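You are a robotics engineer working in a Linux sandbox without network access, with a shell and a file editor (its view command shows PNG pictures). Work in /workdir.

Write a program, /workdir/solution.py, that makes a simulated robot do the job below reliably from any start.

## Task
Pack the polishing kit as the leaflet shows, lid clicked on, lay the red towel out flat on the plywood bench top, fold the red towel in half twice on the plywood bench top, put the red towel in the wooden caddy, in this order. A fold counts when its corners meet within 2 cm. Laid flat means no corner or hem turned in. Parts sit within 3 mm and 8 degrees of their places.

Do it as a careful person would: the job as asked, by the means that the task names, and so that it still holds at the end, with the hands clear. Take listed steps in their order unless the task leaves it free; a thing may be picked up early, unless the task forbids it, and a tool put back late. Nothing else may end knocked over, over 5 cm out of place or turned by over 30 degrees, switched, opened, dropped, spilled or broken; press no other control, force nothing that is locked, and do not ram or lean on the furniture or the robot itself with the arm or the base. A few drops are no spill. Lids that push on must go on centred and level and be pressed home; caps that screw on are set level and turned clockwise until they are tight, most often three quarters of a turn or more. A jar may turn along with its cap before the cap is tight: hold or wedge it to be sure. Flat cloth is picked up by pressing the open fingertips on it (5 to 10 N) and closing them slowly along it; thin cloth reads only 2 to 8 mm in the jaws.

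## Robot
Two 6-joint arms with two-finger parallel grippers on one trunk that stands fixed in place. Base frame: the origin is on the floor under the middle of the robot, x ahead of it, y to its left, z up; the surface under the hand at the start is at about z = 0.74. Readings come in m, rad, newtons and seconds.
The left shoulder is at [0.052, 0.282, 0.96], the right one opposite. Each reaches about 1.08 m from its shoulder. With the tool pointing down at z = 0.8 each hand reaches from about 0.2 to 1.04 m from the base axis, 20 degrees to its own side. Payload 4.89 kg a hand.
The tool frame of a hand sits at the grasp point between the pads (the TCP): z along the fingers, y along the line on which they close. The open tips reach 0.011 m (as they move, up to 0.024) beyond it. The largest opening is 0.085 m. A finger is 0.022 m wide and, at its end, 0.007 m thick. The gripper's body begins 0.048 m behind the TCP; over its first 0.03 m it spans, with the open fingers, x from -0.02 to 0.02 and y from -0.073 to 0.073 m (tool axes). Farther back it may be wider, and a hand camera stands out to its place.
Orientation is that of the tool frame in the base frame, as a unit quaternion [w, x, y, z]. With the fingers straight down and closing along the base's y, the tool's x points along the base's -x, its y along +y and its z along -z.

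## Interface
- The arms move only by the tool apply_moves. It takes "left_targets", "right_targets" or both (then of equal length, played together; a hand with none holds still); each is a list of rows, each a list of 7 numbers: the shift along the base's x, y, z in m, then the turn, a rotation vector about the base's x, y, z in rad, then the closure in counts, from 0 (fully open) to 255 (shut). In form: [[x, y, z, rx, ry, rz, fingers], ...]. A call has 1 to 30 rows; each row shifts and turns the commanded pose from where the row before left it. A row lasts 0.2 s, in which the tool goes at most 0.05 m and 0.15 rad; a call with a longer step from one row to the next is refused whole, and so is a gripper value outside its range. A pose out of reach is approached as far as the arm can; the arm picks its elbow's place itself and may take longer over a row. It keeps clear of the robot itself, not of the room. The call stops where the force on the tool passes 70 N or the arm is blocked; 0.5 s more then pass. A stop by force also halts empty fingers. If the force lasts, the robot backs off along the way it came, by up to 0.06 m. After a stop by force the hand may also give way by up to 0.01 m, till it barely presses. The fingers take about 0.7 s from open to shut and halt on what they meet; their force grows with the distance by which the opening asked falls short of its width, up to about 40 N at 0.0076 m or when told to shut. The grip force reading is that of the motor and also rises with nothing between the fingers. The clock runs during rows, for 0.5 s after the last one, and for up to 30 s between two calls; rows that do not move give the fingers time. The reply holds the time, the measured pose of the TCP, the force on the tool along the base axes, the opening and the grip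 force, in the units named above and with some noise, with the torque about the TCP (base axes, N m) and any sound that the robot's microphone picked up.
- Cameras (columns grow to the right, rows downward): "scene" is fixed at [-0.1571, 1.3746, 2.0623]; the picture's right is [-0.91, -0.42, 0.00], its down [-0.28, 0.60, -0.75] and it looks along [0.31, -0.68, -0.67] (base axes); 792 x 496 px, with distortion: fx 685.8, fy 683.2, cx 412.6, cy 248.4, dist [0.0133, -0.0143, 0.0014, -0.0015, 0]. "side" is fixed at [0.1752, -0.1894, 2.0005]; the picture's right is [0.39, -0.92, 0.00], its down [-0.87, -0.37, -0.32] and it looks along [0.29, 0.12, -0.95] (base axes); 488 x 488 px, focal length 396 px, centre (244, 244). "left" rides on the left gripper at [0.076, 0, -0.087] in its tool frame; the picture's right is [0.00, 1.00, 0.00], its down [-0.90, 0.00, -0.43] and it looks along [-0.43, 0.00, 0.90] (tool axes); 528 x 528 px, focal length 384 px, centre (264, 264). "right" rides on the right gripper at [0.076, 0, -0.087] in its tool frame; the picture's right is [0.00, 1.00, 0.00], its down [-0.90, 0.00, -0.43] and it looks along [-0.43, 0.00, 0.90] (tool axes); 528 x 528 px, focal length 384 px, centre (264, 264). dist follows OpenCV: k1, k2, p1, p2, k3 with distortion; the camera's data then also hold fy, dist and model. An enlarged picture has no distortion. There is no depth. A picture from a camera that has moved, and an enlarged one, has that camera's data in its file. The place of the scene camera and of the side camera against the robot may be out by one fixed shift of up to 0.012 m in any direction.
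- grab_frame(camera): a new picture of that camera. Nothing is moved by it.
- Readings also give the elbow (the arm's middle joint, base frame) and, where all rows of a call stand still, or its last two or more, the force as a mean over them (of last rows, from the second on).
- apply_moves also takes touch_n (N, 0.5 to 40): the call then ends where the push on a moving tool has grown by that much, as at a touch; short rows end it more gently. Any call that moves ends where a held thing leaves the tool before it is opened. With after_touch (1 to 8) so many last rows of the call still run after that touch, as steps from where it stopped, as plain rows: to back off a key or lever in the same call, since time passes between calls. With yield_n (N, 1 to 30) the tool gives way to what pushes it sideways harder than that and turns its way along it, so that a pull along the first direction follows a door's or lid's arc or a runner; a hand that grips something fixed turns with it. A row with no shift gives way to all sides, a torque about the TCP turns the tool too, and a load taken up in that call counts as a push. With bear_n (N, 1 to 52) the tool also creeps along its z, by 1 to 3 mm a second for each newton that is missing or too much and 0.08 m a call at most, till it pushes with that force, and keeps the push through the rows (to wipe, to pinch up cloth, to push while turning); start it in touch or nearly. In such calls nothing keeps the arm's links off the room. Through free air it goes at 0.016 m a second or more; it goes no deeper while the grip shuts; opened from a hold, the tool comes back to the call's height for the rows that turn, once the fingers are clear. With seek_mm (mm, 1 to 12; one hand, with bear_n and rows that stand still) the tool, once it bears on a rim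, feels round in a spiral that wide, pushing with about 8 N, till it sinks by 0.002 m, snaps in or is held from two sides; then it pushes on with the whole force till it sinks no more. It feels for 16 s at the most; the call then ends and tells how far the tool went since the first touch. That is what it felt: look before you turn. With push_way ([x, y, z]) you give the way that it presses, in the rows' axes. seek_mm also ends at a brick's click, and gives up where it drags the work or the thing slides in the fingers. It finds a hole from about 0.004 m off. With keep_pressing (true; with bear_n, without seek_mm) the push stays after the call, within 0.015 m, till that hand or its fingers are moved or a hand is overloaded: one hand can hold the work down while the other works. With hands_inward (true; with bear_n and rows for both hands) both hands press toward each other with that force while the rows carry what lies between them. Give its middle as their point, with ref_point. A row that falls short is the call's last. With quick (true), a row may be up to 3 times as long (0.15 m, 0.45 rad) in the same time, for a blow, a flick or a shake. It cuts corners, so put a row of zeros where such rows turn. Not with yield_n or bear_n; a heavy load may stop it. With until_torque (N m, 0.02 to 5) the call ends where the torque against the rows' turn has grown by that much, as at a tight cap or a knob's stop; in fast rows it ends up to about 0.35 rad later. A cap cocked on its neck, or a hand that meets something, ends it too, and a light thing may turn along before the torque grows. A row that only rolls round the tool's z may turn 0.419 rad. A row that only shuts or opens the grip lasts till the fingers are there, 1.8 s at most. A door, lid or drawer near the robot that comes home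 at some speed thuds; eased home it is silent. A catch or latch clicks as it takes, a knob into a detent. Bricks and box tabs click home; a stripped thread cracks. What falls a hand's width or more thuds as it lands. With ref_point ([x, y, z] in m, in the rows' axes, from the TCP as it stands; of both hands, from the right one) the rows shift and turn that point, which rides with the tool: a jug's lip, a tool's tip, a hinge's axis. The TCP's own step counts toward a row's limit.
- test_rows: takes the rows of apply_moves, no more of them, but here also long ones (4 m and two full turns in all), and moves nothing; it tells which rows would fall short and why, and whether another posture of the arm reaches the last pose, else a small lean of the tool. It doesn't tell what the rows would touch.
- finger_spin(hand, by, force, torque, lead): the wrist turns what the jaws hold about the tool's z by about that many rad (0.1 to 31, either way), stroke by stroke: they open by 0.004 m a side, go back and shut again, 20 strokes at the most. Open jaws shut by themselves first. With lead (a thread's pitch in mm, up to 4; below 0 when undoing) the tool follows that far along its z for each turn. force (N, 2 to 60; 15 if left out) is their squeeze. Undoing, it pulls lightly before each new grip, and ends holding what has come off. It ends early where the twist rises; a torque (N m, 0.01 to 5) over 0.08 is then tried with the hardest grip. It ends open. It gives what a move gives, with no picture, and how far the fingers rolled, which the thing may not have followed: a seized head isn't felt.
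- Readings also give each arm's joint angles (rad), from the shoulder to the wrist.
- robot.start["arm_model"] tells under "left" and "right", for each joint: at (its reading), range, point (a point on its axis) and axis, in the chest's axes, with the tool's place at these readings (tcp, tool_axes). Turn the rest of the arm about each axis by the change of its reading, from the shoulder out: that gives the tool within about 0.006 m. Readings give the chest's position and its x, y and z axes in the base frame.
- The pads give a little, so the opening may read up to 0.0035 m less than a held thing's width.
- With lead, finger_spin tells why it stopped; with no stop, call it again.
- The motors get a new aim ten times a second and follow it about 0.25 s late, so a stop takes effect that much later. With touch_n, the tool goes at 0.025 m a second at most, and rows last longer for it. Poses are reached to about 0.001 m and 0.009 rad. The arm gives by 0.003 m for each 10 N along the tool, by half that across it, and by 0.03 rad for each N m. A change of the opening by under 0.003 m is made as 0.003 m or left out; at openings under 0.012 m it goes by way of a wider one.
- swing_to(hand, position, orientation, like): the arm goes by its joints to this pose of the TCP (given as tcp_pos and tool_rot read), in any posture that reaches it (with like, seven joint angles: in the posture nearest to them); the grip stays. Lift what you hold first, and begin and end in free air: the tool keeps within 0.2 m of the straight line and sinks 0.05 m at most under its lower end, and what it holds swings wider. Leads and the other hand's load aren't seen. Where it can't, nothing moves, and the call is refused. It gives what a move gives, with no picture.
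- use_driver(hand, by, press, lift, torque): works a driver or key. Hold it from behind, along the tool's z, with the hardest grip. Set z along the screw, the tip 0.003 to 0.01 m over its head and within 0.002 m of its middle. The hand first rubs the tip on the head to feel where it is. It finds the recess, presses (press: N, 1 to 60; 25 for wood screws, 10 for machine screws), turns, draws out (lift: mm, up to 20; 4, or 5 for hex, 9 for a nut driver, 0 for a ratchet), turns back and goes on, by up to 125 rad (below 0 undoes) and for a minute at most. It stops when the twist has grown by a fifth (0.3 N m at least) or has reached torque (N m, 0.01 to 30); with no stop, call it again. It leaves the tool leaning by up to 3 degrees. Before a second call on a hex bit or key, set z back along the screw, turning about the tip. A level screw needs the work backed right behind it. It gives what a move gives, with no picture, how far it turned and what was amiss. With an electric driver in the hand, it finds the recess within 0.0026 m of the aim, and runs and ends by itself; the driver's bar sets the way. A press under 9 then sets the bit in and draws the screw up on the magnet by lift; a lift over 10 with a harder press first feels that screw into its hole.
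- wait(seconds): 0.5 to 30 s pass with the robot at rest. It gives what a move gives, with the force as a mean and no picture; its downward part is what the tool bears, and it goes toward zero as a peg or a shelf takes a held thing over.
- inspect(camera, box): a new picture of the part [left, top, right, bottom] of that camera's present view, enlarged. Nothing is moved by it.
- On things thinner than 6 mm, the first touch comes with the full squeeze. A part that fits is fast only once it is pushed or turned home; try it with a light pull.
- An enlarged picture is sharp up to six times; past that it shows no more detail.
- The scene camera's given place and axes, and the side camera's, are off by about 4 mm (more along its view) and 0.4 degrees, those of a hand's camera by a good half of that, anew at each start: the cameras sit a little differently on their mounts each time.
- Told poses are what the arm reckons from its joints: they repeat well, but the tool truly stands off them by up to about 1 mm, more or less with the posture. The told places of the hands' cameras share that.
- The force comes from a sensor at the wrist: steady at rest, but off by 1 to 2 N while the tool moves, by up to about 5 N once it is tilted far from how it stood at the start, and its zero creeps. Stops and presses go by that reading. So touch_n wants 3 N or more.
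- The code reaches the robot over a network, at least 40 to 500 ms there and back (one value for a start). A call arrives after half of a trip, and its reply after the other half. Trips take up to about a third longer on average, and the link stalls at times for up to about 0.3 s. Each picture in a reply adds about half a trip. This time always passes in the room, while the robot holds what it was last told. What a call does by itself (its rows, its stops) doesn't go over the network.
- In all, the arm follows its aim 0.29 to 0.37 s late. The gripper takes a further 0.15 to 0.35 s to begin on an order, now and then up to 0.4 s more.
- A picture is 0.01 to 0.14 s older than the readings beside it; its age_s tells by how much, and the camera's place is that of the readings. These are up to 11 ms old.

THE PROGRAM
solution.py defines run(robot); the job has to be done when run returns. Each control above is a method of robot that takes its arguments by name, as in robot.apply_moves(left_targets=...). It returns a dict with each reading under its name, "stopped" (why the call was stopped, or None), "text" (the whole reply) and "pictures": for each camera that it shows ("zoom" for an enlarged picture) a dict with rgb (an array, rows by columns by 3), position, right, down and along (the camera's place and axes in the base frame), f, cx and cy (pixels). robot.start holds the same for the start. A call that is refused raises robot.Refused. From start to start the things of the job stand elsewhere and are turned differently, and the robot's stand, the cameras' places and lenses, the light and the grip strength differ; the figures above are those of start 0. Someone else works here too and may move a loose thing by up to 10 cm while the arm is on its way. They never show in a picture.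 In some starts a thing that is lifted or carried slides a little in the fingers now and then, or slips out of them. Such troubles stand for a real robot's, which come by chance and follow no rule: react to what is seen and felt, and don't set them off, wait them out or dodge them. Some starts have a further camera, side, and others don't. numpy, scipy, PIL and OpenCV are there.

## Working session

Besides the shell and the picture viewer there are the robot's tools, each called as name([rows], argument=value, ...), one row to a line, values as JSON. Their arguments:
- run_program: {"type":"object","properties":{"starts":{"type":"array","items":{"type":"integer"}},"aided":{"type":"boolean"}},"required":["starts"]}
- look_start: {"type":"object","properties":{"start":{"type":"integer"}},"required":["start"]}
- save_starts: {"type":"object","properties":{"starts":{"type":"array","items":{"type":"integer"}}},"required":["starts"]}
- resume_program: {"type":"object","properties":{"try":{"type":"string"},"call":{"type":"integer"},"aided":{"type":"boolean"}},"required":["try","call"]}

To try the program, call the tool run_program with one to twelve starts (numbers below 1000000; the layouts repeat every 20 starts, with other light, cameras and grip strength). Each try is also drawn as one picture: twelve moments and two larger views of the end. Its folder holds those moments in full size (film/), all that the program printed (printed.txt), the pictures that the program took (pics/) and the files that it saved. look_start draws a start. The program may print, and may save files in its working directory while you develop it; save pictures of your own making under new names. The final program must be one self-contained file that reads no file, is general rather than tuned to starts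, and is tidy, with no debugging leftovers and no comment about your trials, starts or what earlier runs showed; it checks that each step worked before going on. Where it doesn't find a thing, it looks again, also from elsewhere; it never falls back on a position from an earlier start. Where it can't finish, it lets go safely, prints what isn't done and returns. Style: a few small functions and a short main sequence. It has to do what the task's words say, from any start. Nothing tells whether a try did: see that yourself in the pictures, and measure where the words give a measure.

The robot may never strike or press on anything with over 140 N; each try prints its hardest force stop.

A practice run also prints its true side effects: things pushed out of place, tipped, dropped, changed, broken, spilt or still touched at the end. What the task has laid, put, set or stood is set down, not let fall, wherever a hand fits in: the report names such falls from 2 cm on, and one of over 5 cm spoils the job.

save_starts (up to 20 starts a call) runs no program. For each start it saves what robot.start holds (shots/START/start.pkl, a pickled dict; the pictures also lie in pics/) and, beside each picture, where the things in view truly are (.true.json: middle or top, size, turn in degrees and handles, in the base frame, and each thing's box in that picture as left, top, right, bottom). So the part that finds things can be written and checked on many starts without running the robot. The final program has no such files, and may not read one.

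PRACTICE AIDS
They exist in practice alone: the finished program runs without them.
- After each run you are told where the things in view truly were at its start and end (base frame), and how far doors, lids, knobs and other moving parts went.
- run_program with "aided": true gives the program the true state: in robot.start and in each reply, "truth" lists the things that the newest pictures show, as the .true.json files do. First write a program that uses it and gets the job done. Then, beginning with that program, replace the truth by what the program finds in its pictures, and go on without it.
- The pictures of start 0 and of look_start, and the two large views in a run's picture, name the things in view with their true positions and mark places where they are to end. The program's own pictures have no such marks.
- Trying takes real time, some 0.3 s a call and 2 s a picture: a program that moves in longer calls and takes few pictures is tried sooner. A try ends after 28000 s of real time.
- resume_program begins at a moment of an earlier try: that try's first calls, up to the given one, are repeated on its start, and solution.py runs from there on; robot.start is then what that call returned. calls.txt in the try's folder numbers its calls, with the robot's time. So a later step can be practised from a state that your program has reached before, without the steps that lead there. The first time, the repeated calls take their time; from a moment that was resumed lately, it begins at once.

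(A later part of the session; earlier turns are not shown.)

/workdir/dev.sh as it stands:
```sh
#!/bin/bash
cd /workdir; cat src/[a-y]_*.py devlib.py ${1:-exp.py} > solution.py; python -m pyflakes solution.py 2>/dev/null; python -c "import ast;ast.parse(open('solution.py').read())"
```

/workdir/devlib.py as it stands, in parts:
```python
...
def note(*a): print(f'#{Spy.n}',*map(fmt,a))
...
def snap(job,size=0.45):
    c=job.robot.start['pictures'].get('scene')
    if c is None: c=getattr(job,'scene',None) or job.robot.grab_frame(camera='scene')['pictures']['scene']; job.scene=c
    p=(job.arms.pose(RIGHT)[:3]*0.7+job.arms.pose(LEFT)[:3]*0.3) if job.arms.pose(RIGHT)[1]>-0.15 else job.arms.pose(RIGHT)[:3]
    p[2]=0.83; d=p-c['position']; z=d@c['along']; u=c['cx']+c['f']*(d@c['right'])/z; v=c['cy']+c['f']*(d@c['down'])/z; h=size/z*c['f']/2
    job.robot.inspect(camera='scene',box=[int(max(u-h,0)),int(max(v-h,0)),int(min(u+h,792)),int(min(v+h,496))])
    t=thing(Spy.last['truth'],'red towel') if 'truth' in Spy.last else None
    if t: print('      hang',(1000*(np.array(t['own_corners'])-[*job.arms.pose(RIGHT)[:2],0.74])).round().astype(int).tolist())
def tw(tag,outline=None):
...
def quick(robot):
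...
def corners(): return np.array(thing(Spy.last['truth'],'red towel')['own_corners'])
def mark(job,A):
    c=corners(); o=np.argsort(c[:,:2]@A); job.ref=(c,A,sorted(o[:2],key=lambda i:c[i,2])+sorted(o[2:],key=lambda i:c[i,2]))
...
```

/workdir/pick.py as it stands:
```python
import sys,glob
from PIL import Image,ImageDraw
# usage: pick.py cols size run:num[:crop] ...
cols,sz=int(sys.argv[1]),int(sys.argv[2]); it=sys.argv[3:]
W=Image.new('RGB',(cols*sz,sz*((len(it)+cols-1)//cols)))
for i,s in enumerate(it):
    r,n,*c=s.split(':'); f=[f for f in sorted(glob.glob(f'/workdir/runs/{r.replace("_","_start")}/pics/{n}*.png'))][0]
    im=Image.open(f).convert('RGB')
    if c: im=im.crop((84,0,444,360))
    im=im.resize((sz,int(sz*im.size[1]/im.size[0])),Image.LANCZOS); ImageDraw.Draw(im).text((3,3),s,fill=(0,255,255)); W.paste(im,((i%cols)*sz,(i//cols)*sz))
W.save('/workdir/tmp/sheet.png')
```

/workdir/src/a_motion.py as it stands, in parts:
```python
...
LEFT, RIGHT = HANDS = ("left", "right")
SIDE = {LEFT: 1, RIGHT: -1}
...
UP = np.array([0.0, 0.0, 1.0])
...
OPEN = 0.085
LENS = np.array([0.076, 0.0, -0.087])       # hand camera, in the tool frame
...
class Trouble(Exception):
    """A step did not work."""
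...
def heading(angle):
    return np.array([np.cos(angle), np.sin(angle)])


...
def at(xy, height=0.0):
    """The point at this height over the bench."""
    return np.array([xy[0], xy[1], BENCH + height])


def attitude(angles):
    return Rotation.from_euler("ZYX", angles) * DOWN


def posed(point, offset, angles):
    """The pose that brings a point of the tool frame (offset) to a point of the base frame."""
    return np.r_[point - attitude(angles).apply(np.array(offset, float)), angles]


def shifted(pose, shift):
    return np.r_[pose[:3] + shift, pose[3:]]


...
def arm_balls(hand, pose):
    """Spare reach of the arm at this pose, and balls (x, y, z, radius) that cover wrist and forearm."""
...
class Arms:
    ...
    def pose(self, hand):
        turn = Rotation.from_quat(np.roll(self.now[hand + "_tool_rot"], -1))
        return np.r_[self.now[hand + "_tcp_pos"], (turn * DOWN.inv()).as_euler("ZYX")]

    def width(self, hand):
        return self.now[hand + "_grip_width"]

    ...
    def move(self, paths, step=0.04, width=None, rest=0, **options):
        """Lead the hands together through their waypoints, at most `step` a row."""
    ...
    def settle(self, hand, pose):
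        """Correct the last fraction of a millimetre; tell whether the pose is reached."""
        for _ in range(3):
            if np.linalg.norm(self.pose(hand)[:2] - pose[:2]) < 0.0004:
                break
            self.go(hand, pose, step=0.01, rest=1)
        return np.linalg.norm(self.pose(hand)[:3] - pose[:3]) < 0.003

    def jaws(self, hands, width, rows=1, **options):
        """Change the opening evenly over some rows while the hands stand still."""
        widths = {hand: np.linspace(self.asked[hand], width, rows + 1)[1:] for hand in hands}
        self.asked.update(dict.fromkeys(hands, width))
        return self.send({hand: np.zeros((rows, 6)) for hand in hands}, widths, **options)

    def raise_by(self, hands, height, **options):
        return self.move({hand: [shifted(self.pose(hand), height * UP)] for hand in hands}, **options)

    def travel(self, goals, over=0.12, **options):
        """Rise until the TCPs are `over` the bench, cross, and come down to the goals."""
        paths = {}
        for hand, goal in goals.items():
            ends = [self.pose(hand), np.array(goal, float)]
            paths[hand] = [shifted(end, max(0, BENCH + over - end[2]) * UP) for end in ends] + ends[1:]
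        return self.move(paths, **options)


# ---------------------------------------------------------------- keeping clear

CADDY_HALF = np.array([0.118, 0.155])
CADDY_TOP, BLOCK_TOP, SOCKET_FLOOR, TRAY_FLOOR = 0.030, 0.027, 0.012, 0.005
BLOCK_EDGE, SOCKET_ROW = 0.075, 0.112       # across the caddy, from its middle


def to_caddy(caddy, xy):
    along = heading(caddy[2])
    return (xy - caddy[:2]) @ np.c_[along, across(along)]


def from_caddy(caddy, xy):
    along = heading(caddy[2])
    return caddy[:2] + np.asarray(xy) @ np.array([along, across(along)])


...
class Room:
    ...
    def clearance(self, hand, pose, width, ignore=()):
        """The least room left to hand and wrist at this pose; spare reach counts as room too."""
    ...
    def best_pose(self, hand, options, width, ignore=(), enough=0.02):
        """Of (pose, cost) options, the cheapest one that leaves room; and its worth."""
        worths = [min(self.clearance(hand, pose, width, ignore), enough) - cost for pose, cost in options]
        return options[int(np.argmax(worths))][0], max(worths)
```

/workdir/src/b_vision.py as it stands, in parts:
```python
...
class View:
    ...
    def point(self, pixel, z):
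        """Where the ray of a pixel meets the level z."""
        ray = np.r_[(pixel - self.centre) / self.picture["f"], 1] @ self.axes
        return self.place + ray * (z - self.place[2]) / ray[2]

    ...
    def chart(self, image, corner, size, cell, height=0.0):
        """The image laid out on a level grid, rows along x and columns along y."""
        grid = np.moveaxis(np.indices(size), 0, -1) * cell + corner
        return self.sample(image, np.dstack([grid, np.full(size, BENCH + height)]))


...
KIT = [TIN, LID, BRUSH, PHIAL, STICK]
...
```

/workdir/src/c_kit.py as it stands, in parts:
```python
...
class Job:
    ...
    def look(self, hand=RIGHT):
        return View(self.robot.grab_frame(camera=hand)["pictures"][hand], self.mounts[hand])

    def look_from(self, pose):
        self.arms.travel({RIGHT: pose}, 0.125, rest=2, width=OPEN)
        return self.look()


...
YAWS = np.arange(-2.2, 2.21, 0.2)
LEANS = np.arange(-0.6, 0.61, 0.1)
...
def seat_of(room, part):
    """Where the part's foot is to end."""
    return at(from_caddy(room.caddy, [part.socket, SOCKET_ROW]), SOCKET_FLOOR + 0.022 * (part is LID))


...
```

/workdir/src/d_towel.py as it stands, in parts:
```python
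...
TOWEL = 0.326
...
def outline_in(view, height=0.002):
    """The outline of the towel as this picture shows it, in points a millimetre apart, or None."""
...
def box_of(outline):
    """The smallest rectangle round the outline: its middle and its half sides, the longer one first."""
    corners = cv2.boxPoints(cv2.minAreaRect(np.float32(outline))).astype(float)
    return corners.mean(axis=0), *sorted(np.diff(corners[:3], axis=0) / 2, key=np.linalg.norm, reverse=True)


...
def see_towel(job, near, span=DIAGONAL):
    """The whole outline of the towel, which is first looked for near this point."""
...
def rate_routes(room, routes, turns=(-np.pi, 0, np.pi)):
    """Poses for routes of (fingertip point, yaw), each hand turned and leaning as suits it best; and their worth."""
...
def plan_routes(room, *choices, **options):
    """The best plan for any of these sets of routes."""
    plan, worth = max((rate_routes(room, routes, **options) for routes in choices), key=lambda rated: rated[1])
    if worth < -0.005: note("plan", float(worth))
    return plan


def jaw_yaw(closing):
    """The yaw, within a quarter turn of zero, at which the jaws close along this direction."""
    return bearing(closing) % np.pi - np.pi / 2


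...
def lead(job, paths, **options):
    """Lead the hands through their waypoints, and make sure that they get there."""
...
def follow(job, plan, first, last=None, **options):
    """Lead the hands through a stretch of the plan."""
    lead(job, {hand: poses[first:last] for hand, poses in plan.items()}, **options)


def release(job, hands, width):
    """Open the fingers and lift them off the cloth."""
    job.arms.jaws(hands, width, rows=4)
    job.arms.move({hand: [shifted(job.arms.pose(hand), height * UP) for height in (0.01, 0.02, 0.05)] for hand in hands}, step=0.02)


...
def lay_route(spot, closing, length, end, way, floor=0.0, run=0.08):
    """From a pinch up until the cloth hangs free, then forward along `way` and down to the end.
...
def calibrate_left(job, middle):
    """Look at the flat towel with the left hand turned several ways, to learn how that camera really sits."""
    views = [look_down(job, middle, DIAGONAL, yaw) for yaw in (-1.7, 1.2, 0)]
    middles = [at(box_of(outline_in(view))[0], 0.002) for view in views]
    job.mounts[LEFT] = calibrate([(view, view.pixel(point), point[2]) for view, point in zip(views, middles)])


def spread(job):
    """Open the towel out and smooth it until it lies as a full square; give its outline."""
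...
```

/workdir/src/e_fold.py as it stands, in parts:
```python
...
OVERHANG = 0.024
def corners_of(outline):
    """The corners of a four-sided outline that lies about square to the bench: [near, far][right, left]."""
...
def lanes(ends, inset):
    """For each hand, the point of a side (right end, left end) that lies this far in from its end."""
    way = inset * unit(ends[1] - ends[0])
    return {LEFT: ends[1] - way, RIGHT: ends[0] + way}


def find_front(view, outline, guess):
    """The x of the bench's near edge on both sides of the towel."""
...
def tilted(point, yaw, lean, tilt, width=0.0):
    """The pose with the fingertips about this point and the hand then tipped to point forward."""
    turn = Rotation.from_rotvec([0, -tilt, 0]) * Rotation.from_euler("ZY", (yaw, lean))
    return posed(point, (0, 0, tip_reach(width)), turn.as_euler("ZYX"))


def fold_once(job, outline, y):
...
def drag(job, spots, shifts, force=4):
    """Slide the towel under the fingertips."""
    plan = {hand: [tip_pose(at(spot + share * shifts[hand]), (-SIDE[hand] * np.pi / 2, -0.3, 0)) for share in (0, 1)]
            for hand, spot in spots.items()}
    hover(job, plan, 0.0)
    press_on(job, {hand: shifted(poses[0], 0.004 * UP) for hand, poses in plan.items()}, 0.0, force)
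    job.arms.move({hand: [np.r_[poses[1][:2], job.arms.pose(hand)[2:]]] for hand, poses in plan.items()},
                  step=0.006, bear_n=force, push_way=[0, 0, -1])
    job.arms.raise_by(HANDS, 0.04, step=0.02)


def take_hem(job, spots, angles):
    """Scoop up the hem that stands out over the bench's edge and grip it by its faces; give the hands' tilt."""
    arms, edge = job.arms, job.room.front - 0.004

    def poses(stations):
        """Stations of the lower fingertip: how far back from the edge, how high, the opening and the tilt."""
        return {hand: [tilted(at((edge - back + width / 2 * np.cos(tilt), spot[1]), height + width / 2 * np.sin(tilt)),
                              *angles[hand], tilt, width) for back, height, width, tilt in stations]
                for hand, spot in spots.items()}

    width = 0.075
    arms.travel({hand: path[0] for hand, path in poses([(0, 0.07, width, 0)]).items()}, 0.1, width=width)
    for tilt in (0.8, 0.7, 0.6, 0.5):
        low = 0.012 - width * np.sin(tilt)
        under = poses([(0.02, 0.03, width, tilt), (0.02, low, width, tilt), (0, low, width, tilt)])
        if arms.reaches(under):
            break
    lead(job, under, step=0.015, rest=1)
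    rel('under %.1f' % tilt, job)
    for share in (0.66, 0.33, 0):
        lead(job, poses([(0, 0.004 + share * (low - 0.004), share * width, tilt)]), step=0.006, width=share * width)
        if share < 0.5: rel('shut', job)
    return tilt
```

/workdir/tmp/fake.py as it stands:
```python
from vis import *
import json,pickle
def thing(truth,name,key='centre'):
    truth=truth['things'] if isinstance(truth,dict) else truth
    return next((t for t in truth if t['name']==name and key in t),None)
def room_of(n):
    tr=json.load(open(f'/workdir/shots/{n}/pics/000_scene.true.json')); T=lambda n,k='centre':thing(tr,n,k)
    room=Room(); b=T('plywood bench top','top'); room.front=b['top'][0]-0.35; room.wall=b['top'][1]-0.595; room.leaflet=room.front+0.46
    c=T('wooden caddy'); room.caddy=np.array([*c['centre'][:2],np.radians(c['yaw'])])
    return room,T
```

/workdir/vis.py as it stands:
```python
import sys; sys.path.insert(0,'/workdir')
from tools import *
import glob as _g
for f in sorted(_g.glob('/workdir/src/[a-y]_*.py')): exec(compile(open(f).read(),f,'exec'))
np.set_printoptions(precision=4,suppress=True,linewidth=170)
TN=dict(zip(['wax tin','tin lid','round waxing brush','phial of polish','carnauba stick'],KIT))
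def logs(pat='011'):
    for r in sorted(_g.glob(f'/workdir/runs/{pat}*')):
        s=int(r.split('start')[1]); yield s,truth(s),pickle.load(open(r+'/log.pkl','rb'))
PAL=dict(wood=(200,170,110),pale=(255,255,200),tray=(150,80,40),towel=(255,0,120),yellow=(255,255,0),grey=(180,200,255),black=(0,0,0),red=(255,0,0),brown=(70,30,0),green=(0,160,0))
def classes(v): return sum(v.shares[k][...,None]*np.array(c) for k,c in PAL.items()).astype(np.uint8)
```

View /workdir/tmp/sheet.png

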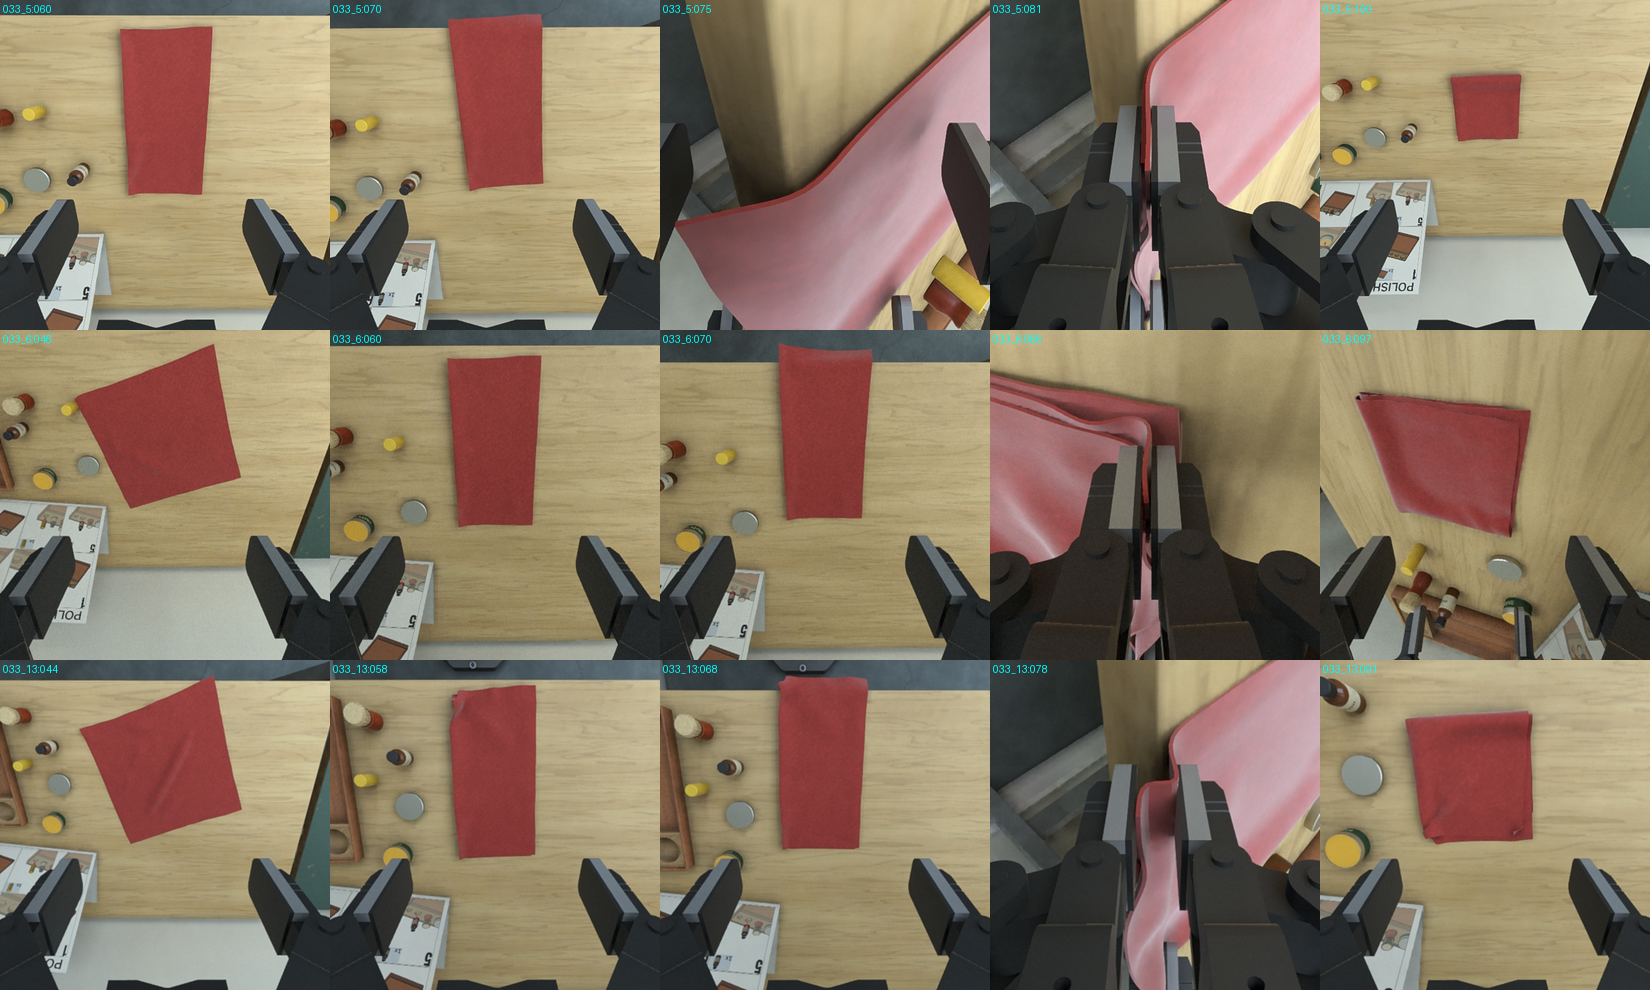

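```bash
cd /workdir; python - <<'E'
s=open('src/e_fold.py').read()
s=s.replace('''        lead(job, poses([(0, 0.004 + share * (low - 0.004), share * width, tilt)]), step=0.006, width=share * width)
        if share < 0.5: rel('shut', job)
    return tilt
''','''        for _ in range(3):
            if arms.move(poses([(0, 0.004 + share * (low - 0.004), share * width, tilt)]), step=0.006, width=share * width):
                break
    rel('shut %.1f' % tilt, job)
    if min(arms.width(hand) for hand in spots) < 0.001:
        raise Trouble("the hem is not between the fingers")
    return tilt


def slide_out(job, outline):
    """Draw the towel toward the robot until its near side stands out over the bench's edge; give its corners."""
    near, far = corners_of(outline)
    spots = {hand: spot + [0.045, 0] for hand, spot in lanes(near, 0.025).items()}
    drag(job, spots, {hand: np.array([job.room.front - OVERHANG + 0.045 - spot[0], 0]) for hand, spot in spots.items()})
    length = (far - near)[:, 0].mean()
    outline = see_towel(job, (job.room.front + length / 2 - OVERHANG, near[:, 1].mean()), length + 0.04)
    tw('slid', outline)
    return corners_of(outline)


def far_edge(view, guess):
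    """Where the towel ends, going forward through this point."""
    cell, corner = 0.0005, guess - [0.035, 0.008]
    cover = view.chart(view.shares["towel"], corner, (120, 32), cell, 0.002).mean(axis=1) > 0.5
    return np.array([corner[0] + cell * cover.sum(), guess[1]]) if cover[0] and not cover[-1] else guess


def fold_again(job, outline):
    """Carry the near end of the folded towel over onto the far one."""
    arms, room = job.arms, job.room
    spots, goals = [lanes(ends, 0.02) for ends in slide_out(job, outline)]
    angles = {hand: (-SIDE[hand] * np.pi / 2, -0.3) for hand in HANDS}
    tilt = take_hem(job, spots, angles)
    back = next((tilt for tilt in (-0.3, -0.15) if all(
        room.clearance(hand, tilted(at(goals[hand] - [0.04, 0], 0.012), *angles[hand], tilt), 0.02) > 0 for hand in HANDS)), 0)

    def arc(stations):
        """Stations of the fingertips: share of the way, height as a share of it too, and tilt."""
        paths = {}
        for hand in HANDS:
            start = np.array([room.front - 0.004, spots[hand][1]])
            held = TOWEL - np.linalg.norm(goals[hand] - start)
            way = goals[hand] - [held + 0.011, 0] - start
            paths[hand] = [tilted(at(start + share * way, height * way[0]), *angles[hand], tilt) for share, height, tilt in stations]
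        return paths

    lead(job, arc([(0.02, 0.09, tilt), (0.4, 0.43, 0.2), (0.5, 0.46, 0), (0.6, 0.43, 0), (0.82, 0.23, back)]), step=0.012, rest=2)
    before = goals
    goals = {hand: far_edge(job.look(hand), goal) for hand, goal in goals.items()}
    note('far', *[goals[h] - before[h] for h in HANDS])
    lead(job, arc([(0.96, 0.09, back), (1, 0.043, back)]), step=0.012, rest=1)
    rel('down', job)
    release(job, HANDS, 0.07)


def stow(job, outline):
    """Take the folded towel by its spine and lay it in the caddy's tray."""
    arms, room, length = job.arms, job.room, 0.135
    near, far = slide_out(job, outline)
    spot, tray = near.mean(axis=0), from_caddy(room.caddy, (0, -0.037))
    start = np.array([room.front - 0.004, spot[1]])
    ways = [heading(room.caddy[2] + turn * np.pi / 2) for turn in range(3)]
    plan = plan_routes(room, *[{RIGHT: [(point, jaw_yaw(way)) for point, _ in lay_route(spot, way, length, tray + 0.048 * way, way, 0.013, 0.05)[2:]]} for way in ways])
    yaw = np.copysign(np.pi / 2, plan[RIGHT][0][3])
    note('stow', plan[RIGHT][-1], room.caddy)
    tilt = take_hem(job, {RIGHT: spot}, {RIGHT: (yaw, 0)})
    lead(job, {RIGHT: [tilted(at(start + [ahead, 0], height), yaw, 0, tilt)
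                       for ahead, height, tilt in [(0.005, 0.025, tilt), (0.09, 0.13, 0.1), (0.11, length + 0.11, 0)]]}, step=0.015)
    rel('hang', job)
    over = shifted(plan[RIGHT][0], 0.07 * UP)
    lead(job, {RIGHT: [over, plan[RIGHT][0]]}, step=0.02, rest=4); snap(job)
    follow(job, plan, 1, step=0.012)
    rel('laid', job)
    release(job, [RIGHT], 0.06)
''').replace('''    rel('under %.1f' % tilt, job)
''','')
s=s.replace("""    job.arms.raise_by(HANDS, 0.04, step=0.02)""","""    job.arms.raise_by(HANDS, 0.04, step=0.02)""")
open('src/e_fold.py','w').write(s)
E
cat > exp.py <<'E'
def rel(tag,job):
    h=LEFT if job.arms.width(LEFT)<0.02 else RIGHT
    job.robot.inspect(camera=h,box=[114,200,414,500]); p=job.arms.pose(h); p=p[:3]+attitude(p[3:]).apply([0,0,0.024]); d=(corners()-[*p[:2],0.74])[job.ref[2]]*1000
    print('   ',tag,'w',round(job.arms.width(LEFT)*1000,1),round(job.arms.width(RIGHT)*1000,1),'x',d[:,0].round(),'y',d[:,1].round(),'z',d[:,2].round(),round((p[2]-0.74)*1000))
def run(robot):
    job=quick(robot); room=job.room
    y=max(p[0][1] for p in room.places.values())+0.17
    outline=spread(job); calibrate_left(job,box_of(outline)[0]); outline=see_towel(job,box_of(outline)[0]); tw('flat',outline)
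    fold_once(job,outline,y)
    outline=see_towel(job,(room.front+0.16,y),0.36); tw('fold1',outline); mark(job,np.array([1.,0]))
    true=room.front; room.front=find_front(job.look(LEFT),outline,room.front); note('front',np.array([room.front-true]))
    fold_again(job,outline)
    outline=see_towel(job,(room.front+0.22,y),0.26); tw('fold2',outline)
    stow(job,outline)
    tray=from_caddy(room.caddy,(0,-0.037))
    view=job.look_from(room.best_pose(RIGHT,[(posed(at(tray),LENS+0.35*np.array([-0.22,0,0.975]),(yaw,lean,0)),0.03*abs(lean-0.2)+0.003*abs(yaw)) for yaw in YAWS for lean in LEANS],OPEN)[0])
    tw('tray',outline_in(view,0.008)); print(to_caddy(room.caddy,corners()[:,:2]).round(3).tolist())
E
sed -i 's/^    if max(D(0,2),D(1,3))<300: print.*$/    if max(D(0,2),D(1,3))<100: print("      GAP",max(D(i,j) for i in range(4) for j in range(i)),(1000*(c-[*c[0,:2],0.74])).round().astype(int).tolist())/' devlib.py
./dev.sh; cat > tmp/chk2.py <<'E'
from fake import *
for n in range(20):
    room,T=room_of(n); out=[]
    for p in KIT: room.places[p]=(seat_of(room,p),UP)
    tray=from_caddy(room.caddy,(0,-0.037))
    for way in [heading(room.caddy[2] + turn * np.pi / 2) for turn in range(3)]:
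      plan,w=rate_routes(room,{RIGHT: [(point, jaw_yaw(way)) for point, _ in lay_route(tray, way, 0.135, tray + 0.048 * way, way, 0.013, 0.05)[2:]]})
      out+=[round(float(w),3),[np.round(p[-1][3:5],1).tolist() for p in plan.values()]]
    print(n,round(room.front,2),out)
E
./py tmp/chk2.py
```

```text
0 0.34 [0.019, [[-0.1, -0.0]], 0.01, [[1.5, -0.1]], -0.011, [[-0.1, -0.6]]]
1 0.44 [0.016, [[1.5, -0.0]], -0.046, [[-0.0, -0.4]], 0.016, [[1.5, -0.0]]]
2 0.44 [0.015, [[-1.5, -0.1]], -0.072, [[0.1, -0.0]], 0.015, [[-1.5, -0.1]]]
3 0.49 [0.015, [[-1.4, -0.1]], -0.069, [[0.2, 0.6]], 0.015, [[-1.4, -0.1]]]
4 0.49 [0.013, [[1.2, 0.3]], -0.063, [[-0.3, -0.6]], 0.011, [[1.2, 0.4]]]
5 0.54 [-0.02, [[-0.0, -0.4]], 0.012, [[1.5, 0.2]], 0.019, [[-0.0, -0.0]]]
6 0.54 [-0.022, [[-0.0, -0.4]], 0.012, [[1.5, 0.2]], 0.019, [[-0.0, -0.0]]]
7 0.49 [0.019, [[-0.0, -0.0]], 0.012, [[1.6, -0.2]], 0.008, [[-0.0, -0.0]]]
8 0.49 [0.009, [[0.2, 0.5]], 0.013, [[-1.3, -0.2]], 0.019, [[0.2, -0.0]]]
9 0.54 [0.012, [[1.7, 0.3]], -0.123, [[0.1, -0.0]], 0.012, [[1.7, 0.3]]]
10 0.34 [0.013, [[1.7, 0.2]], -0.089, [[0.1, -0.0]], 0.013, [[1.7, 0.2]]]
11 0.44 [0.013, [[1.0, 0.3]], -0.022, [[-0.5, -0.6]], 0.009, [[1.0, 0.5]]]
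12 0.49 [0.014, [[1.4, 0.2]], -0.075, [[-0.2, -0.6]], 0.012, [[1.4, 0.3]]]
13 0.49 [0.019, [[0.0, -0.0]], 0.012, [[-1.6, 0.2]], 0.019, [[0.0, -0.0]]]
14 0.34 [0.018, [[-0.5, -0.0]], 0.011, [[1.1, -0.1]], 0.012, [[-0.5, -0.4]]]
15 0.49 [0.019, [[-0.2, -0.0]], 0.013, [[1.3, -0.2]], 0.012, [[-0.2, -0.4]]]
16 0.34 [0.018, [[-0.6, -0.0]], 0.011, [[1.0, -0.1]], 0.016, [[-0.6, -0.2]]]
17 0.44 [0.01, [[1.9, 0.3]], -0.088, [[0.3, 0.6]], 0.011, [[1.9, 0.3]]]
18 0.54 [0.016, [[-1.5, -0.0]], -0.071, [[0.1, -0.0]], 0.016, [[-1.5, -0.0]]]
19 0.44 [0.009, [[2.0, 0.4]], -0.074, [[0.4, 0.6]], 0.011, [[2.0, 0.3]]]
```

run_program(starts=[5,9,12,13], aided=true)

```text
start 5: the program crashed; ended at 202 s after 86 calls; force stops 0; side effects: shop towel is still touched; picture: runs/034_start5/film.png
truly, at the start (base frame, m): wooden caddy middle [0.76, -0.482, 0.755], turned 88.0 degrees; wax tin middle [0.897, -0.293, 0.755], turned 105.0 degrees; round waxing brush middle [0.717, -0.243, 0.776], turned -179.0 degrees; phial of polish middle [0.826, -0.1, 0.776], turned -154.0 degrees; carnauba stick middle [0.705, -0.17, 0.765], turned -142.0 degrees; tin lid middle [0.851, -0.202, 0.745], turned -47.0 degrees; red towel middle [0.768, 0.096, 0.744], its own corners [[0.722, 0.077, 0.742], [0.589, -0.05, 0.741], [0.777, 0.136, 0.742], [0.955, 0.231, 0.741]], 68% lying open; plywood bench top top [0.89, -0.135, 0.74], turned -90.0 degrees; wooden caddy top [0.797, -0.483, 0.745], turned 88.0 degrees
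truly, at the end (base frame, m): wooden caddy middle [0.76, -0.482, 0.755], turned 88.0 degrees; wax tin middle [0.897, -0.293, 0.755], turned 105.0 degrees; round waxing brush middle [0.717, -0.243, 0.776], turned -179.0 degrees; phial of polish middle [0.826, -0.1, 0.776], turned -154.0 degrees; carnauba stick middle [0.705, -0.17, 0.765], turned -142.0 degrees; tin lid middle [0.851, -0.202, 0.745], turned -47.0 degrees; red towel middle [0.615, 0.078, 0.792], its own corners [[0.663, 0.161, 0.741], [0.645, 0.163, 0.746], [0.665, 0.15, 0.741], [0.656, 0.162, 0.741]], 14% lying open; plywood bench top top [0.89, -0.135, 0.74], turned -90.0 degrees; wooden caddy top [0.797, -0.483, 0.745], turned 88.0 degrees
#35 TW flat open 0.990 top 4 01,12,23,30,02,13: 325 326 328 326 458 466 box 326 x 323 fill 0.958 area 0.952
#45 TW fold1 open 0.500 top 15 01,12,23,30,02,13: 3 329 9 329 332 326 box 330 x 163 fill 0.959 area 0.487
#46 front [-1.]
#53 TW slid open 0.510 top 15 01,12,23,30,02,13: 3 326 9 325 329 322 box 332 x 165 fill 0.949 area 0.491
    shut 0.8 w 2.8 2.4 x [-17. -23. 298. 288.] y [19. 19. 31. 44.] z [20. 28.  1.  2.] 4
#64 far [-9.  0.] [-12.   0.]
    down w 2.8 2.4 x [ 4.  6. 42. 32.] y [20. 19. 11. 24.] z [36. 44.  1.  2.] 12
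#70 TW fold2 open 0.260 top 20 01,12,23,30,02,13: 12 19 17 8 11 4 box 168 x 166 fill 0.954 area 0.251
      GAP 19 [[0, 0, 2], [-12, 1, 6], [3, -11, 1], [-8, 2, 1]]
#78 TW slid open 0.260 top 20 01,12,23,30,02,13: 13 19 15 8 11 5 box 168 x 166 fill 0.958 area 0.253
      GAP 19 [[0, 0, 2], [-13, 2, 6], [2, -11, 1], [-8, 1, 1]]
#78 stow [ 0.8  -0.53  0.78 -0.03 -0.    0.  ] [ 0.76 -0.48  1.54]
    shut 0.8 w 84.8 4.8 x [115. 133. 135. 125.] y [92. 90. 79. 92.] z [6. 2. 1. 1.] 4
#86 miss [ -48.2   -0.2 -143.8] 
Traceback (most recent call last):
  File "solution.py", line 1326, in run
    stow(job,outline)
    ~~~~^^^^^^^^^^^^^
  File "solution.py", line 1237, in stow
    lead(job, {RIGHT: [tilted(at(start + [ahead, 0], height), yaw, 0, tilt)
    ~~~~^^^^^^^^^^^^^^^^^^^^^^^^^^^^^^^^^^^^^^^^^^^^^^^^^^^^^^^^^^^^^^^^^^^
  File "solution.py", line 1007, in lead
    raise Trouble(arms.now["stopped"] or "a hand does not get to its place")
<run_path>.Trouble: a hand does not get to its place

start 9: the program crashed; ended at 217 s after 86 calls; force stops 0; side effects: shop towel is still touched; picture: runs/034_start9/film.png
truly, at the start (base frame, m): wooden caddy middle [0.824, -0.503, 0.755], turned 8.0 degrees; wax tin middle [0.898, -0.139, 0.755], turned 18.0 degrees; round waxing brush middle [0.986, -0.274, 0.776], turned -80.0 degrees; phial of polish middle [0.831, -0.218, 0.776], turned -137.0 degrees; carnauba stick middle [0.74, -0.26, 0.765], turned 18.0 degrees; tin lid middle [0.795, -0.093, 0.745], turned -3.0 degrees; red towel middle [0.753, 0.137, 0.744], its own corners [[0.709, 0.117, 0.742], [0.581, -0.015, 0.741], [0.761, 0.179, 0.742], [0.935, 0.28, 0.741]], 68% lying open; plywood bench top top [0.89, -0.085, 0.74], turned -90.0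 degrees; wooden caddy top [0.829, -0.54, 0.745], turned 8.0 degrees
truly, at the end (base frame, m): wooden caddy middle [0.824, -0.503, 0.755], turned 8.0 degrees; wax tin middle [0.898, -0.139, 0.755], turned 18.0 degrees; round waxing brush middle [0.986, -0.274, 0.776], turned -80.0 degrees; phial of polish middle [0.831, -0.218, 0.776], turned -137.0 degrees; carnauba stick middle [0.74, -0.26, 0.765], turned 18.0 degrees; tin lid middle [0.795, -0.093, 0.745], turned -3.0 degrees; red towel middle [0.621, 0.069, 0.792], its own corners [[0.673, 0.144, 0.742], [0.666, 0.145, 0.745], [0.663, 0.15, 0.741], [0.66, 0.155, 0.742]], 13% lying open; plywood bench top top [0.89, -0.085, 0.74], turned -90.0 degrees; wooden caddy top [0.829, -0.54, 0.745], turned 8.0 degrees
#35 TW flat open 1.000 top 5 01,12,23,30,02,13: 328 328 327 326 460 465 box 326 x 326 fill 0.960 area 0.963
#45 TW fold1 open 0.510 top 13 01,12,23,30,02,13: 4 329 5 330 333 326 box 333 x 162 fill 0.962 area 0.490
#46 front [0.]
#53 TW slid open 0.520 top 13 01,12,23,30,02,13: 4 327 6 328 331 324 box 334 x 164 fill 0.948 area 0.492
#58 ! apply_moves stopped in row 3 (left hand): the held thing left the tool; the commanded pose is now the measured one []
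    shut 0.8 w 2.3 9.9 x [-18. -21. 296. 292.] y [21. 22. 15. 20.] z [23. 27.  1.  3.] 7
#65 far [-15.   0.] [0. 0.]
    down w 2.3 9.1 x [ 8.  9. 47. 44.] y [21. 22. 25. 31.] z [38. 39.  1.  4.] 14
#71 TW fold2 open 0.260 top 23 01,12,23,30,02,13: 2 3 5 9 3 8 box 169 x 167 fill 0.947 area 0.253
      GAP 9 [[0, 0, 3], [-2, -1, 8], [-3, 2, 1], [-6, 7, 3]]
#78 TW slid open 0.260 top 22 01,12,23,30,02,13: 3 4 7 12 5 11 box 171 x 163 fill 0.956 area 0.252
      GAP 12 [[0, 0, 3], [-3, -1, 6], [-5, 3, 1], [-9, 9, 3]]
#78 stow [ 0.88 -0.53  0.79 -1.43 -0.3   0.  ] [ 0.82 -0.5   0.14]
    shut 0.8 w 85.3 5.7 x [127. 135. 129. 126.] y [81. 81. 86. 91.] z [8. 3. 1. 3.] 4
#86 miss [ -48.    -0.3 -143.8] 
Traceback (most recent call last):
  File "solution.py", line 1326, in run
    stow(job,outline)
    ~~~~^^^^^^^^^^^^^
  File "solution.py", line 1237, in stow
    lead(job, {RIGHT: [tilted(at(start + [ahead, 0], height), yaw, 0, tilt)
    ~~~~^^^^^^^^^^^^^^^^^^^^^^^^^^^^^^^^^^^^^^^^^^^^^^^^^^^^^^^^^^^^^^^^^^^
  File "solution.py", line 1007, in lead
    raise Trouble(arms.now["stopped"] or "a hand does not get to its place")
<run_path>.Trouble: a hand does not get to its place

start 12: the program crashed; ended at 111 s after 40 calls; force stops 0; side effects: shop towel is still touched; picture: runs/034_start12/film.png
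truly, at the start (base frame, m): wooden caddy middle [0.763, -0.422, 0.755], turned -11.0 degrees; wax tin middle [0.854, -0.156, 0.755], turned 84.0 degrees; round waxing brush middle [0.613, -0.146, 0.776], turned -63.0 degrees; phial of polish middle [0.722, -0.199, 0.776], turned -74.0 degrees; carnauba stick middle [0.787, -0.037, 0.765], turned 78.0 degrees; tin lid middle [0.703, -0.064, 0.745], turned -180.0 degrees; red towel middle [0.733, 0.164, 0.744], its own corners [[0.695, 0.133, 0.742], [0.604, -0.027, 0.741], [0.73, 0.206, 0.742], [0.874, 0.348, 0.741]], 68% lying open; plywood bench top top [0.84, -0.035, 0.74], turned -90.0 degrees; wooden caddy top [0.756, -0.458, 0.745], turned -11.0 degrees
truly, at the end (base frame, m): wooden caddy middle [0.763, -0.422, 0.755], turned -11.0 degrees; wax tin middle [0.854, -0.156, 0.755], turned 84.0 degrees; round waxing brush middle [0.613, -0.146, 0.776], turned -63.0 degrees; phial of polish middle [0.722, -0.199, 0.776], turned -74.0 degrees; carnauba stick middle [0.787, -0.037, 0.765], turned 78.0 degrees; tin lid middle [0.703, -0.064, 0.745], turned -180.0 degrees; red towel middle [0.708, 0.216, 0.8], its own corners [[0.542, 0.241, 0.741], [0.555, 0.144, 0.741], [0.876, 0.195, 0.741], [0.868, 0.265, 0.741]], 25% lying open; plywood bench top top [0.84, -0.035, 0.74], turned -90.0 degrees; wooden caddy top [0.756, -0.458, 0.745], turned -11.0 degrees
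#35 TW flat open 0.990 top 7 01,12,23,30,02,13: 327 327 326 327 461 463 box 325 x 325 fill 0.961 area 0.957
#40 miss [ 31.1 -51.4 -43.8] [ 38.  -86.  -48.6] 
Traceback (most recent call last):
  File "solution.py", line 1321, in run
    fold_once(job,outline,y)
    ~~~~~~~~~^^^^^^^^^^^^^^^
  File "solution.py", line 1136, in fold_once
    hang_and_lay(job, [{hand: lay_route(middle + SIDE[hand] * half * unit(line), across(line), 0.155,
    ~~~~~~~~~~~~^^^^^^^^^^^^^^^^^^^^^^^^^^^^^^^^^^^^^^^^^^^^^^^^^^^^^^^^^^^^^^^^^^^^^^^^^^^^^^^^^^^^^
  File "solution.py", line 1061, in hang_and_lay
    follow(job, plan, 1, -4, step=0.02, rest=4)
    ~~~~~~^^^^^^^^^^^^^^^^^^^^^^^^^^^^^^^^^^^^^
  File "solution.py", line 1012, in follow
    lead(job, {hand: poses[first:last] for hand, poses in plan.items()}, **options)
    ~~~~^^^^^^^^^^^^^^^^^^^^^^^^^^^^^^^^^^^^^^^^^^^^^^^^^^^^^^^^^^^^^^^^^^^^^^^^^^^
  File "solution.py", line 1007, in lead
    raise Trouble(arms.now["stopped"] or "a hand does not get to its place")
<run_path>.Trouble: a hand does not get to its place

start 13: the program crashed; ended at 216 s after 91 calls; force stops 0; side effects: shop towel is still touched; picture: runs/034_start13/film.png
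truly, at the start (base frame, m): wooden caddy middle [0.678, -0.313, 0.755], turned -90.0 degrees; wax tin middle [0.824, -0.116, 0.755], turned -46.0 degrees; round waxing brush middle [0.561, -0.14, 0.776], turned -112.0 degrees; phial of polish middle [0.627, -0.086, 0.776], turned 107.0 degrees; carnauba stick middle [0.667, -0.155, 0.765], turned 68.0 degrees; tin lid middle [0.721, -0.086, 0.745], turned 87.0 degrees; red towel middle [0.69, 0.194, 0.744], its own corners [[0.659, 0.155, 0.742], [0.603, -0.02, 0.741], [0.678, 0.234, 0.742], [0.789, 0.402, 0.741]], 68% lying open; plywood bench top top [0.84, -0.035, 0.74], turned -90.0 degrees; wooden caddy top [0.641, -0.313, 0.745], turned -90.0 degrees
truly, at the end (base frame, m): wooden caddy middle [0.678, -0.313, 0.755], turned -90.0 degrees; wax tin middle [0.824, -0.116, 0.755], turned -46.0 degrees; round waxing brush middle [0.561, -0.14, 0.776], turned -112.0 degrees; phial of polish middle [0.627, -0.086, 0.776], turned 107.0 degrees; carnauba stick middle [0.667, -0.155, 0.765], turned 68.0 degrees; tin lid middle [0.721, -0.086, 0.745], turned 87.0 degrees; red towel middle [0.564, 0.083, 0.798], its own corners [[0.613, 0.157, 0.741], [0.607, 0.154, 0.743], [0.589, 0.167, 0.741], [0.591, 0.171, 0.741]], 14% lying open; plywood bench top top [0.84, -0.035, 0.74], turned -90.0 degrees; wooden caddy top [0.641, -0.313, 0.745], turned -90.0 degrees
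#40 TW flat open 1.000 top 8 01,12,23,30,02,13: 327 325 327 327 459 465 box 326 x 326 fill 0.953 area 0.956
#50 TW fold1 open 0.500 top 14 01,12,23,30,02,13: 11 329 4 328 326 332 box 328 x 164 fill 0.963 area 0.489
#51 front [1.]
#58 TW slid open 0.500 top 13 01,12,23,30,02,13: 10 321 3 326 323 324 box 333 x 166 fill 0.937 area 0.488
#62 ! apply_moves stopped in row 4 (left hand): the held thing left the tool; the commanded pose is now the measured one []
    shut 0.8 w 2.4 2.4 x [-26. -30. 282. 283.] y [ 5. 16. 25. 28.] z [28. 33.  1.  2.] 5
#70 far [-20.   0.] [0. 0.]
    down w 2.7 2.4 x [10. 12. 45. 47.] y [ 6. 16. 34. 38.] z [48. 52.  1.  2.] 15
#76 TW fold2 open 0.270 top 19 01,12,23,30,02,13: 9 16 3 20 19 18 box 174 x 165 fill 0.944 area 0.257
      GAP 20 [[0, 0, 1], [-8, -5, 5], [-18, 8, 1], [-17, 11, 2]]
#83 TW slid open 0.270 top 17 01,12,23,30,02,13: 9 17 3 20 20 18 box 175 x 166 fill 0.942 area 0.259
      GAP 20 [[0, 0, 1], [-8, -5, 5], [-18, 9, 1], [-16, 12, 2]]
#83 stow [ 0.64 -0.26  0.78  0.   -0.    0.  ] [ 0.68 -0.31 -1.57]
    shut 0.8 w 85.2 3.3 x [117. 126. 108. 109.] y [72. 76. 86. 90.] z [5. 1. 1. 3.] 7
#91 miss [ -47.8   -1.  -146.1] 
Traceback (most recent call last):
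  File "solution.py", line 1326, in run
    stow(job,outline)
    ~~~~^^^^^^^^^^^^^
  File "solution.py", line 1237, in stow
    lead(job, {RIGHT: [tilted(at(start + [ahead, 0], height), yaw, 0, tilt)
    ~~~~^^^^^^^^^^^^^^^^^^^^^^^^^^^^^^^^^^^^^^^^^^^^^^^^^^^^^^^^^^^^^^^^^^^
  File "solution.py", line 1007, in lead
    raise Trouble(arms.now["stopped"] or "a hand does not get to its place")
<run_path>.Trouble: a hand does not get to its place
```

```bash
cd /workdir; ls runs/034_start13/pics | grep png | tail -12 | tr '\n' ' '; ls runs/034_start9/pics | grep png | tail -12 | tr '\n' ' '; sed -n 84,87p runs/034_start5/calls.txt
cat > exp2.py <<'E'
def run(robot):
    print(robot.start['text'][-900:])
E
cp solution.py tmp/sol034.py; ./dev.sh exp2.py
```

```text
051_left.png 054_left.png 068_left.png 069_left.png 078_left.png 087_zoom.png 091_left.png 092_right.png 094_zoom.png 099_left.png 108_left.png 116_zoom.png 044_left.png 047_left.png 061_left.png 062_left.png 071_left.png 081_zoom.png 085_left.png 086_right.png 088_zoom.png 093_left.png 102_left.png 110_zoom.png 84 198.8 s apply_moves
85 198.9 s inspect
86 201.8 s apply_moves
```

resume_program(try="034_start12", call=40)

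```text
start 12: the program ran to its end; ended at 111 s after 0 calls; force stops 0; side effects: shop towel is still touched; picture: runs/035_start12/film.png
truly, at the start (base frame, m): wooden caddy middle [0.763, -0.422, 0.755], turned -11.0 degrees; wax tin middle [0.854, -0.156, 0.755], turned 84.0 degrees; round waxing brush middle [0.613, -0.146, 0.776], turned -63.0 degrees; phial of polish middle [0.722, -0.199, 0.776], turned -74.0 degrees; carnauba stick middle [0.787, -0.037, 0.765], turned 78.0 degrees; tin lid middle [0.703, -0.064, 0.745], turned -180.0 degrees; red towel middle [0.733, 0.164, 0.744], its own corners [[0.695, 0.133, 0.742], [0.604, -0.027, 0.741], [0.73, 0.206, 0.742], [0.874, 0.348, 0.741]], 68% lying open; plywood bench top top [0.84, -0.035, 0.74], turned -90.0 degrees; wooden caddy top [0.756, -0.458, 0.745], turned -11.0 degrees
truly, at the end (base frame, m): wooden caddy middle [0.763, -0.422, 0.755], turned -11.0 degrees; wax tin middle [0.854, -0.156, 0.755], turned 84.0 degrees; round waxing brush middle [0.613, -0.146, 0.776], turned -63.0 degrees; phial of polish middle [0.722, -0.199, 0.776], turned -74.0 degrees; carnauba stick middle [0.787, -0.037, 0.765], turned 78.0 degrees; tin lid middle [0.703, -0.064, 0.745], turned -180.0 degrees; red towel middle [0.708, 0.216, 0.8], its own corners [[0.542, 0.241, 0.741], [0.555, 0.144, 0.741], [0.876, 0.195, 0.741], [0.868, 0.265, 0.741]], 25% lying open; plywood bench top top [0.84, -0.035, 0.74], turned -90.0 degrees; wooden caddy top [0.756, -0.458, 0.745], turned -11.0 degrees
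0]
left_force: [0.9, 0.0, -0.2]
left_torque: [0.02, 0.12, 0.01]
left_grip_width: 0.0027
left_grip_force: 3.5
left_joint angles: [0.061, 0.84, 0.0, 0.99, 1.822, 1.569, 0.138]
left_elbow: [0.3752, 0.3941, 1.2439]
right_tcp_pos: [0.5519, 0.2029, 0.8978]
right_tool_rot: [0.291, -0.043, 0.956, 0.009]
right_force: [0.6, -0.6, 0.3]
right_torque: [0.14, 0.06, 0.08]
right_grip_width: 0.002
right_grip_force: 26.7
right_joint angles: [0.852, 0.728, 0.0, 1.445, 2.62, 1.972, 0.67]
right_elbow: [0.2409, -0.2021, 1.277]
right hand out of reach, approached as far as the arm can: row 11 (row 11: the arm would meet the other arm; short by 0.011 m and 0.017 rad)
left joints allow a turn about the tool's z of: [3.142, -2.793]
right joints allow a turn about the tool's z of: [2.269, -3.665]
chest position: [-0.0002, 0.0002, 0.9601]
chest axes: [[1.0, 0.0001, 0.0], [-0.0001, 1.0, -0.0001], [0.0, 0.0001, 1.0]]
```

```bash
cd /workdir; python pick.py 4 400 034_13:091 034_13:092 034_9:085 034_9:086 034_13:087 034_9:081 034_13:099 034_13:116; cat > tmp/t.py <<'E'
from fake import *
for k,(a,h,t) in enumerate([(0,0.004,0.8),(0.005, 0.025, 0.8), (0.09, 0.13, 0.1), (0.11, 0.245, 0)]):
    p=tilted(at((0.54+a,0.07),h),-np.pi/2,0,t); print(p, arm_balls(RIGHT,p)[0])
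E
./py tmp/t.py
```

```text
[ 0.5226  0.07    0.7609 -1.5708  0.      0.8   ] 0.33709492175760924
[ 0.5276  0.07    0.7819 -1.5708  0.      0.8   ] 0.3377128847523555
[ 0.6276  0.07    0.8941 -1.5708  0.      0.1   ] 0.17534908303448526
[ 0.65    0.07    1.0092 -1.5708  0.      0.    ] 0.10003862800093866
```

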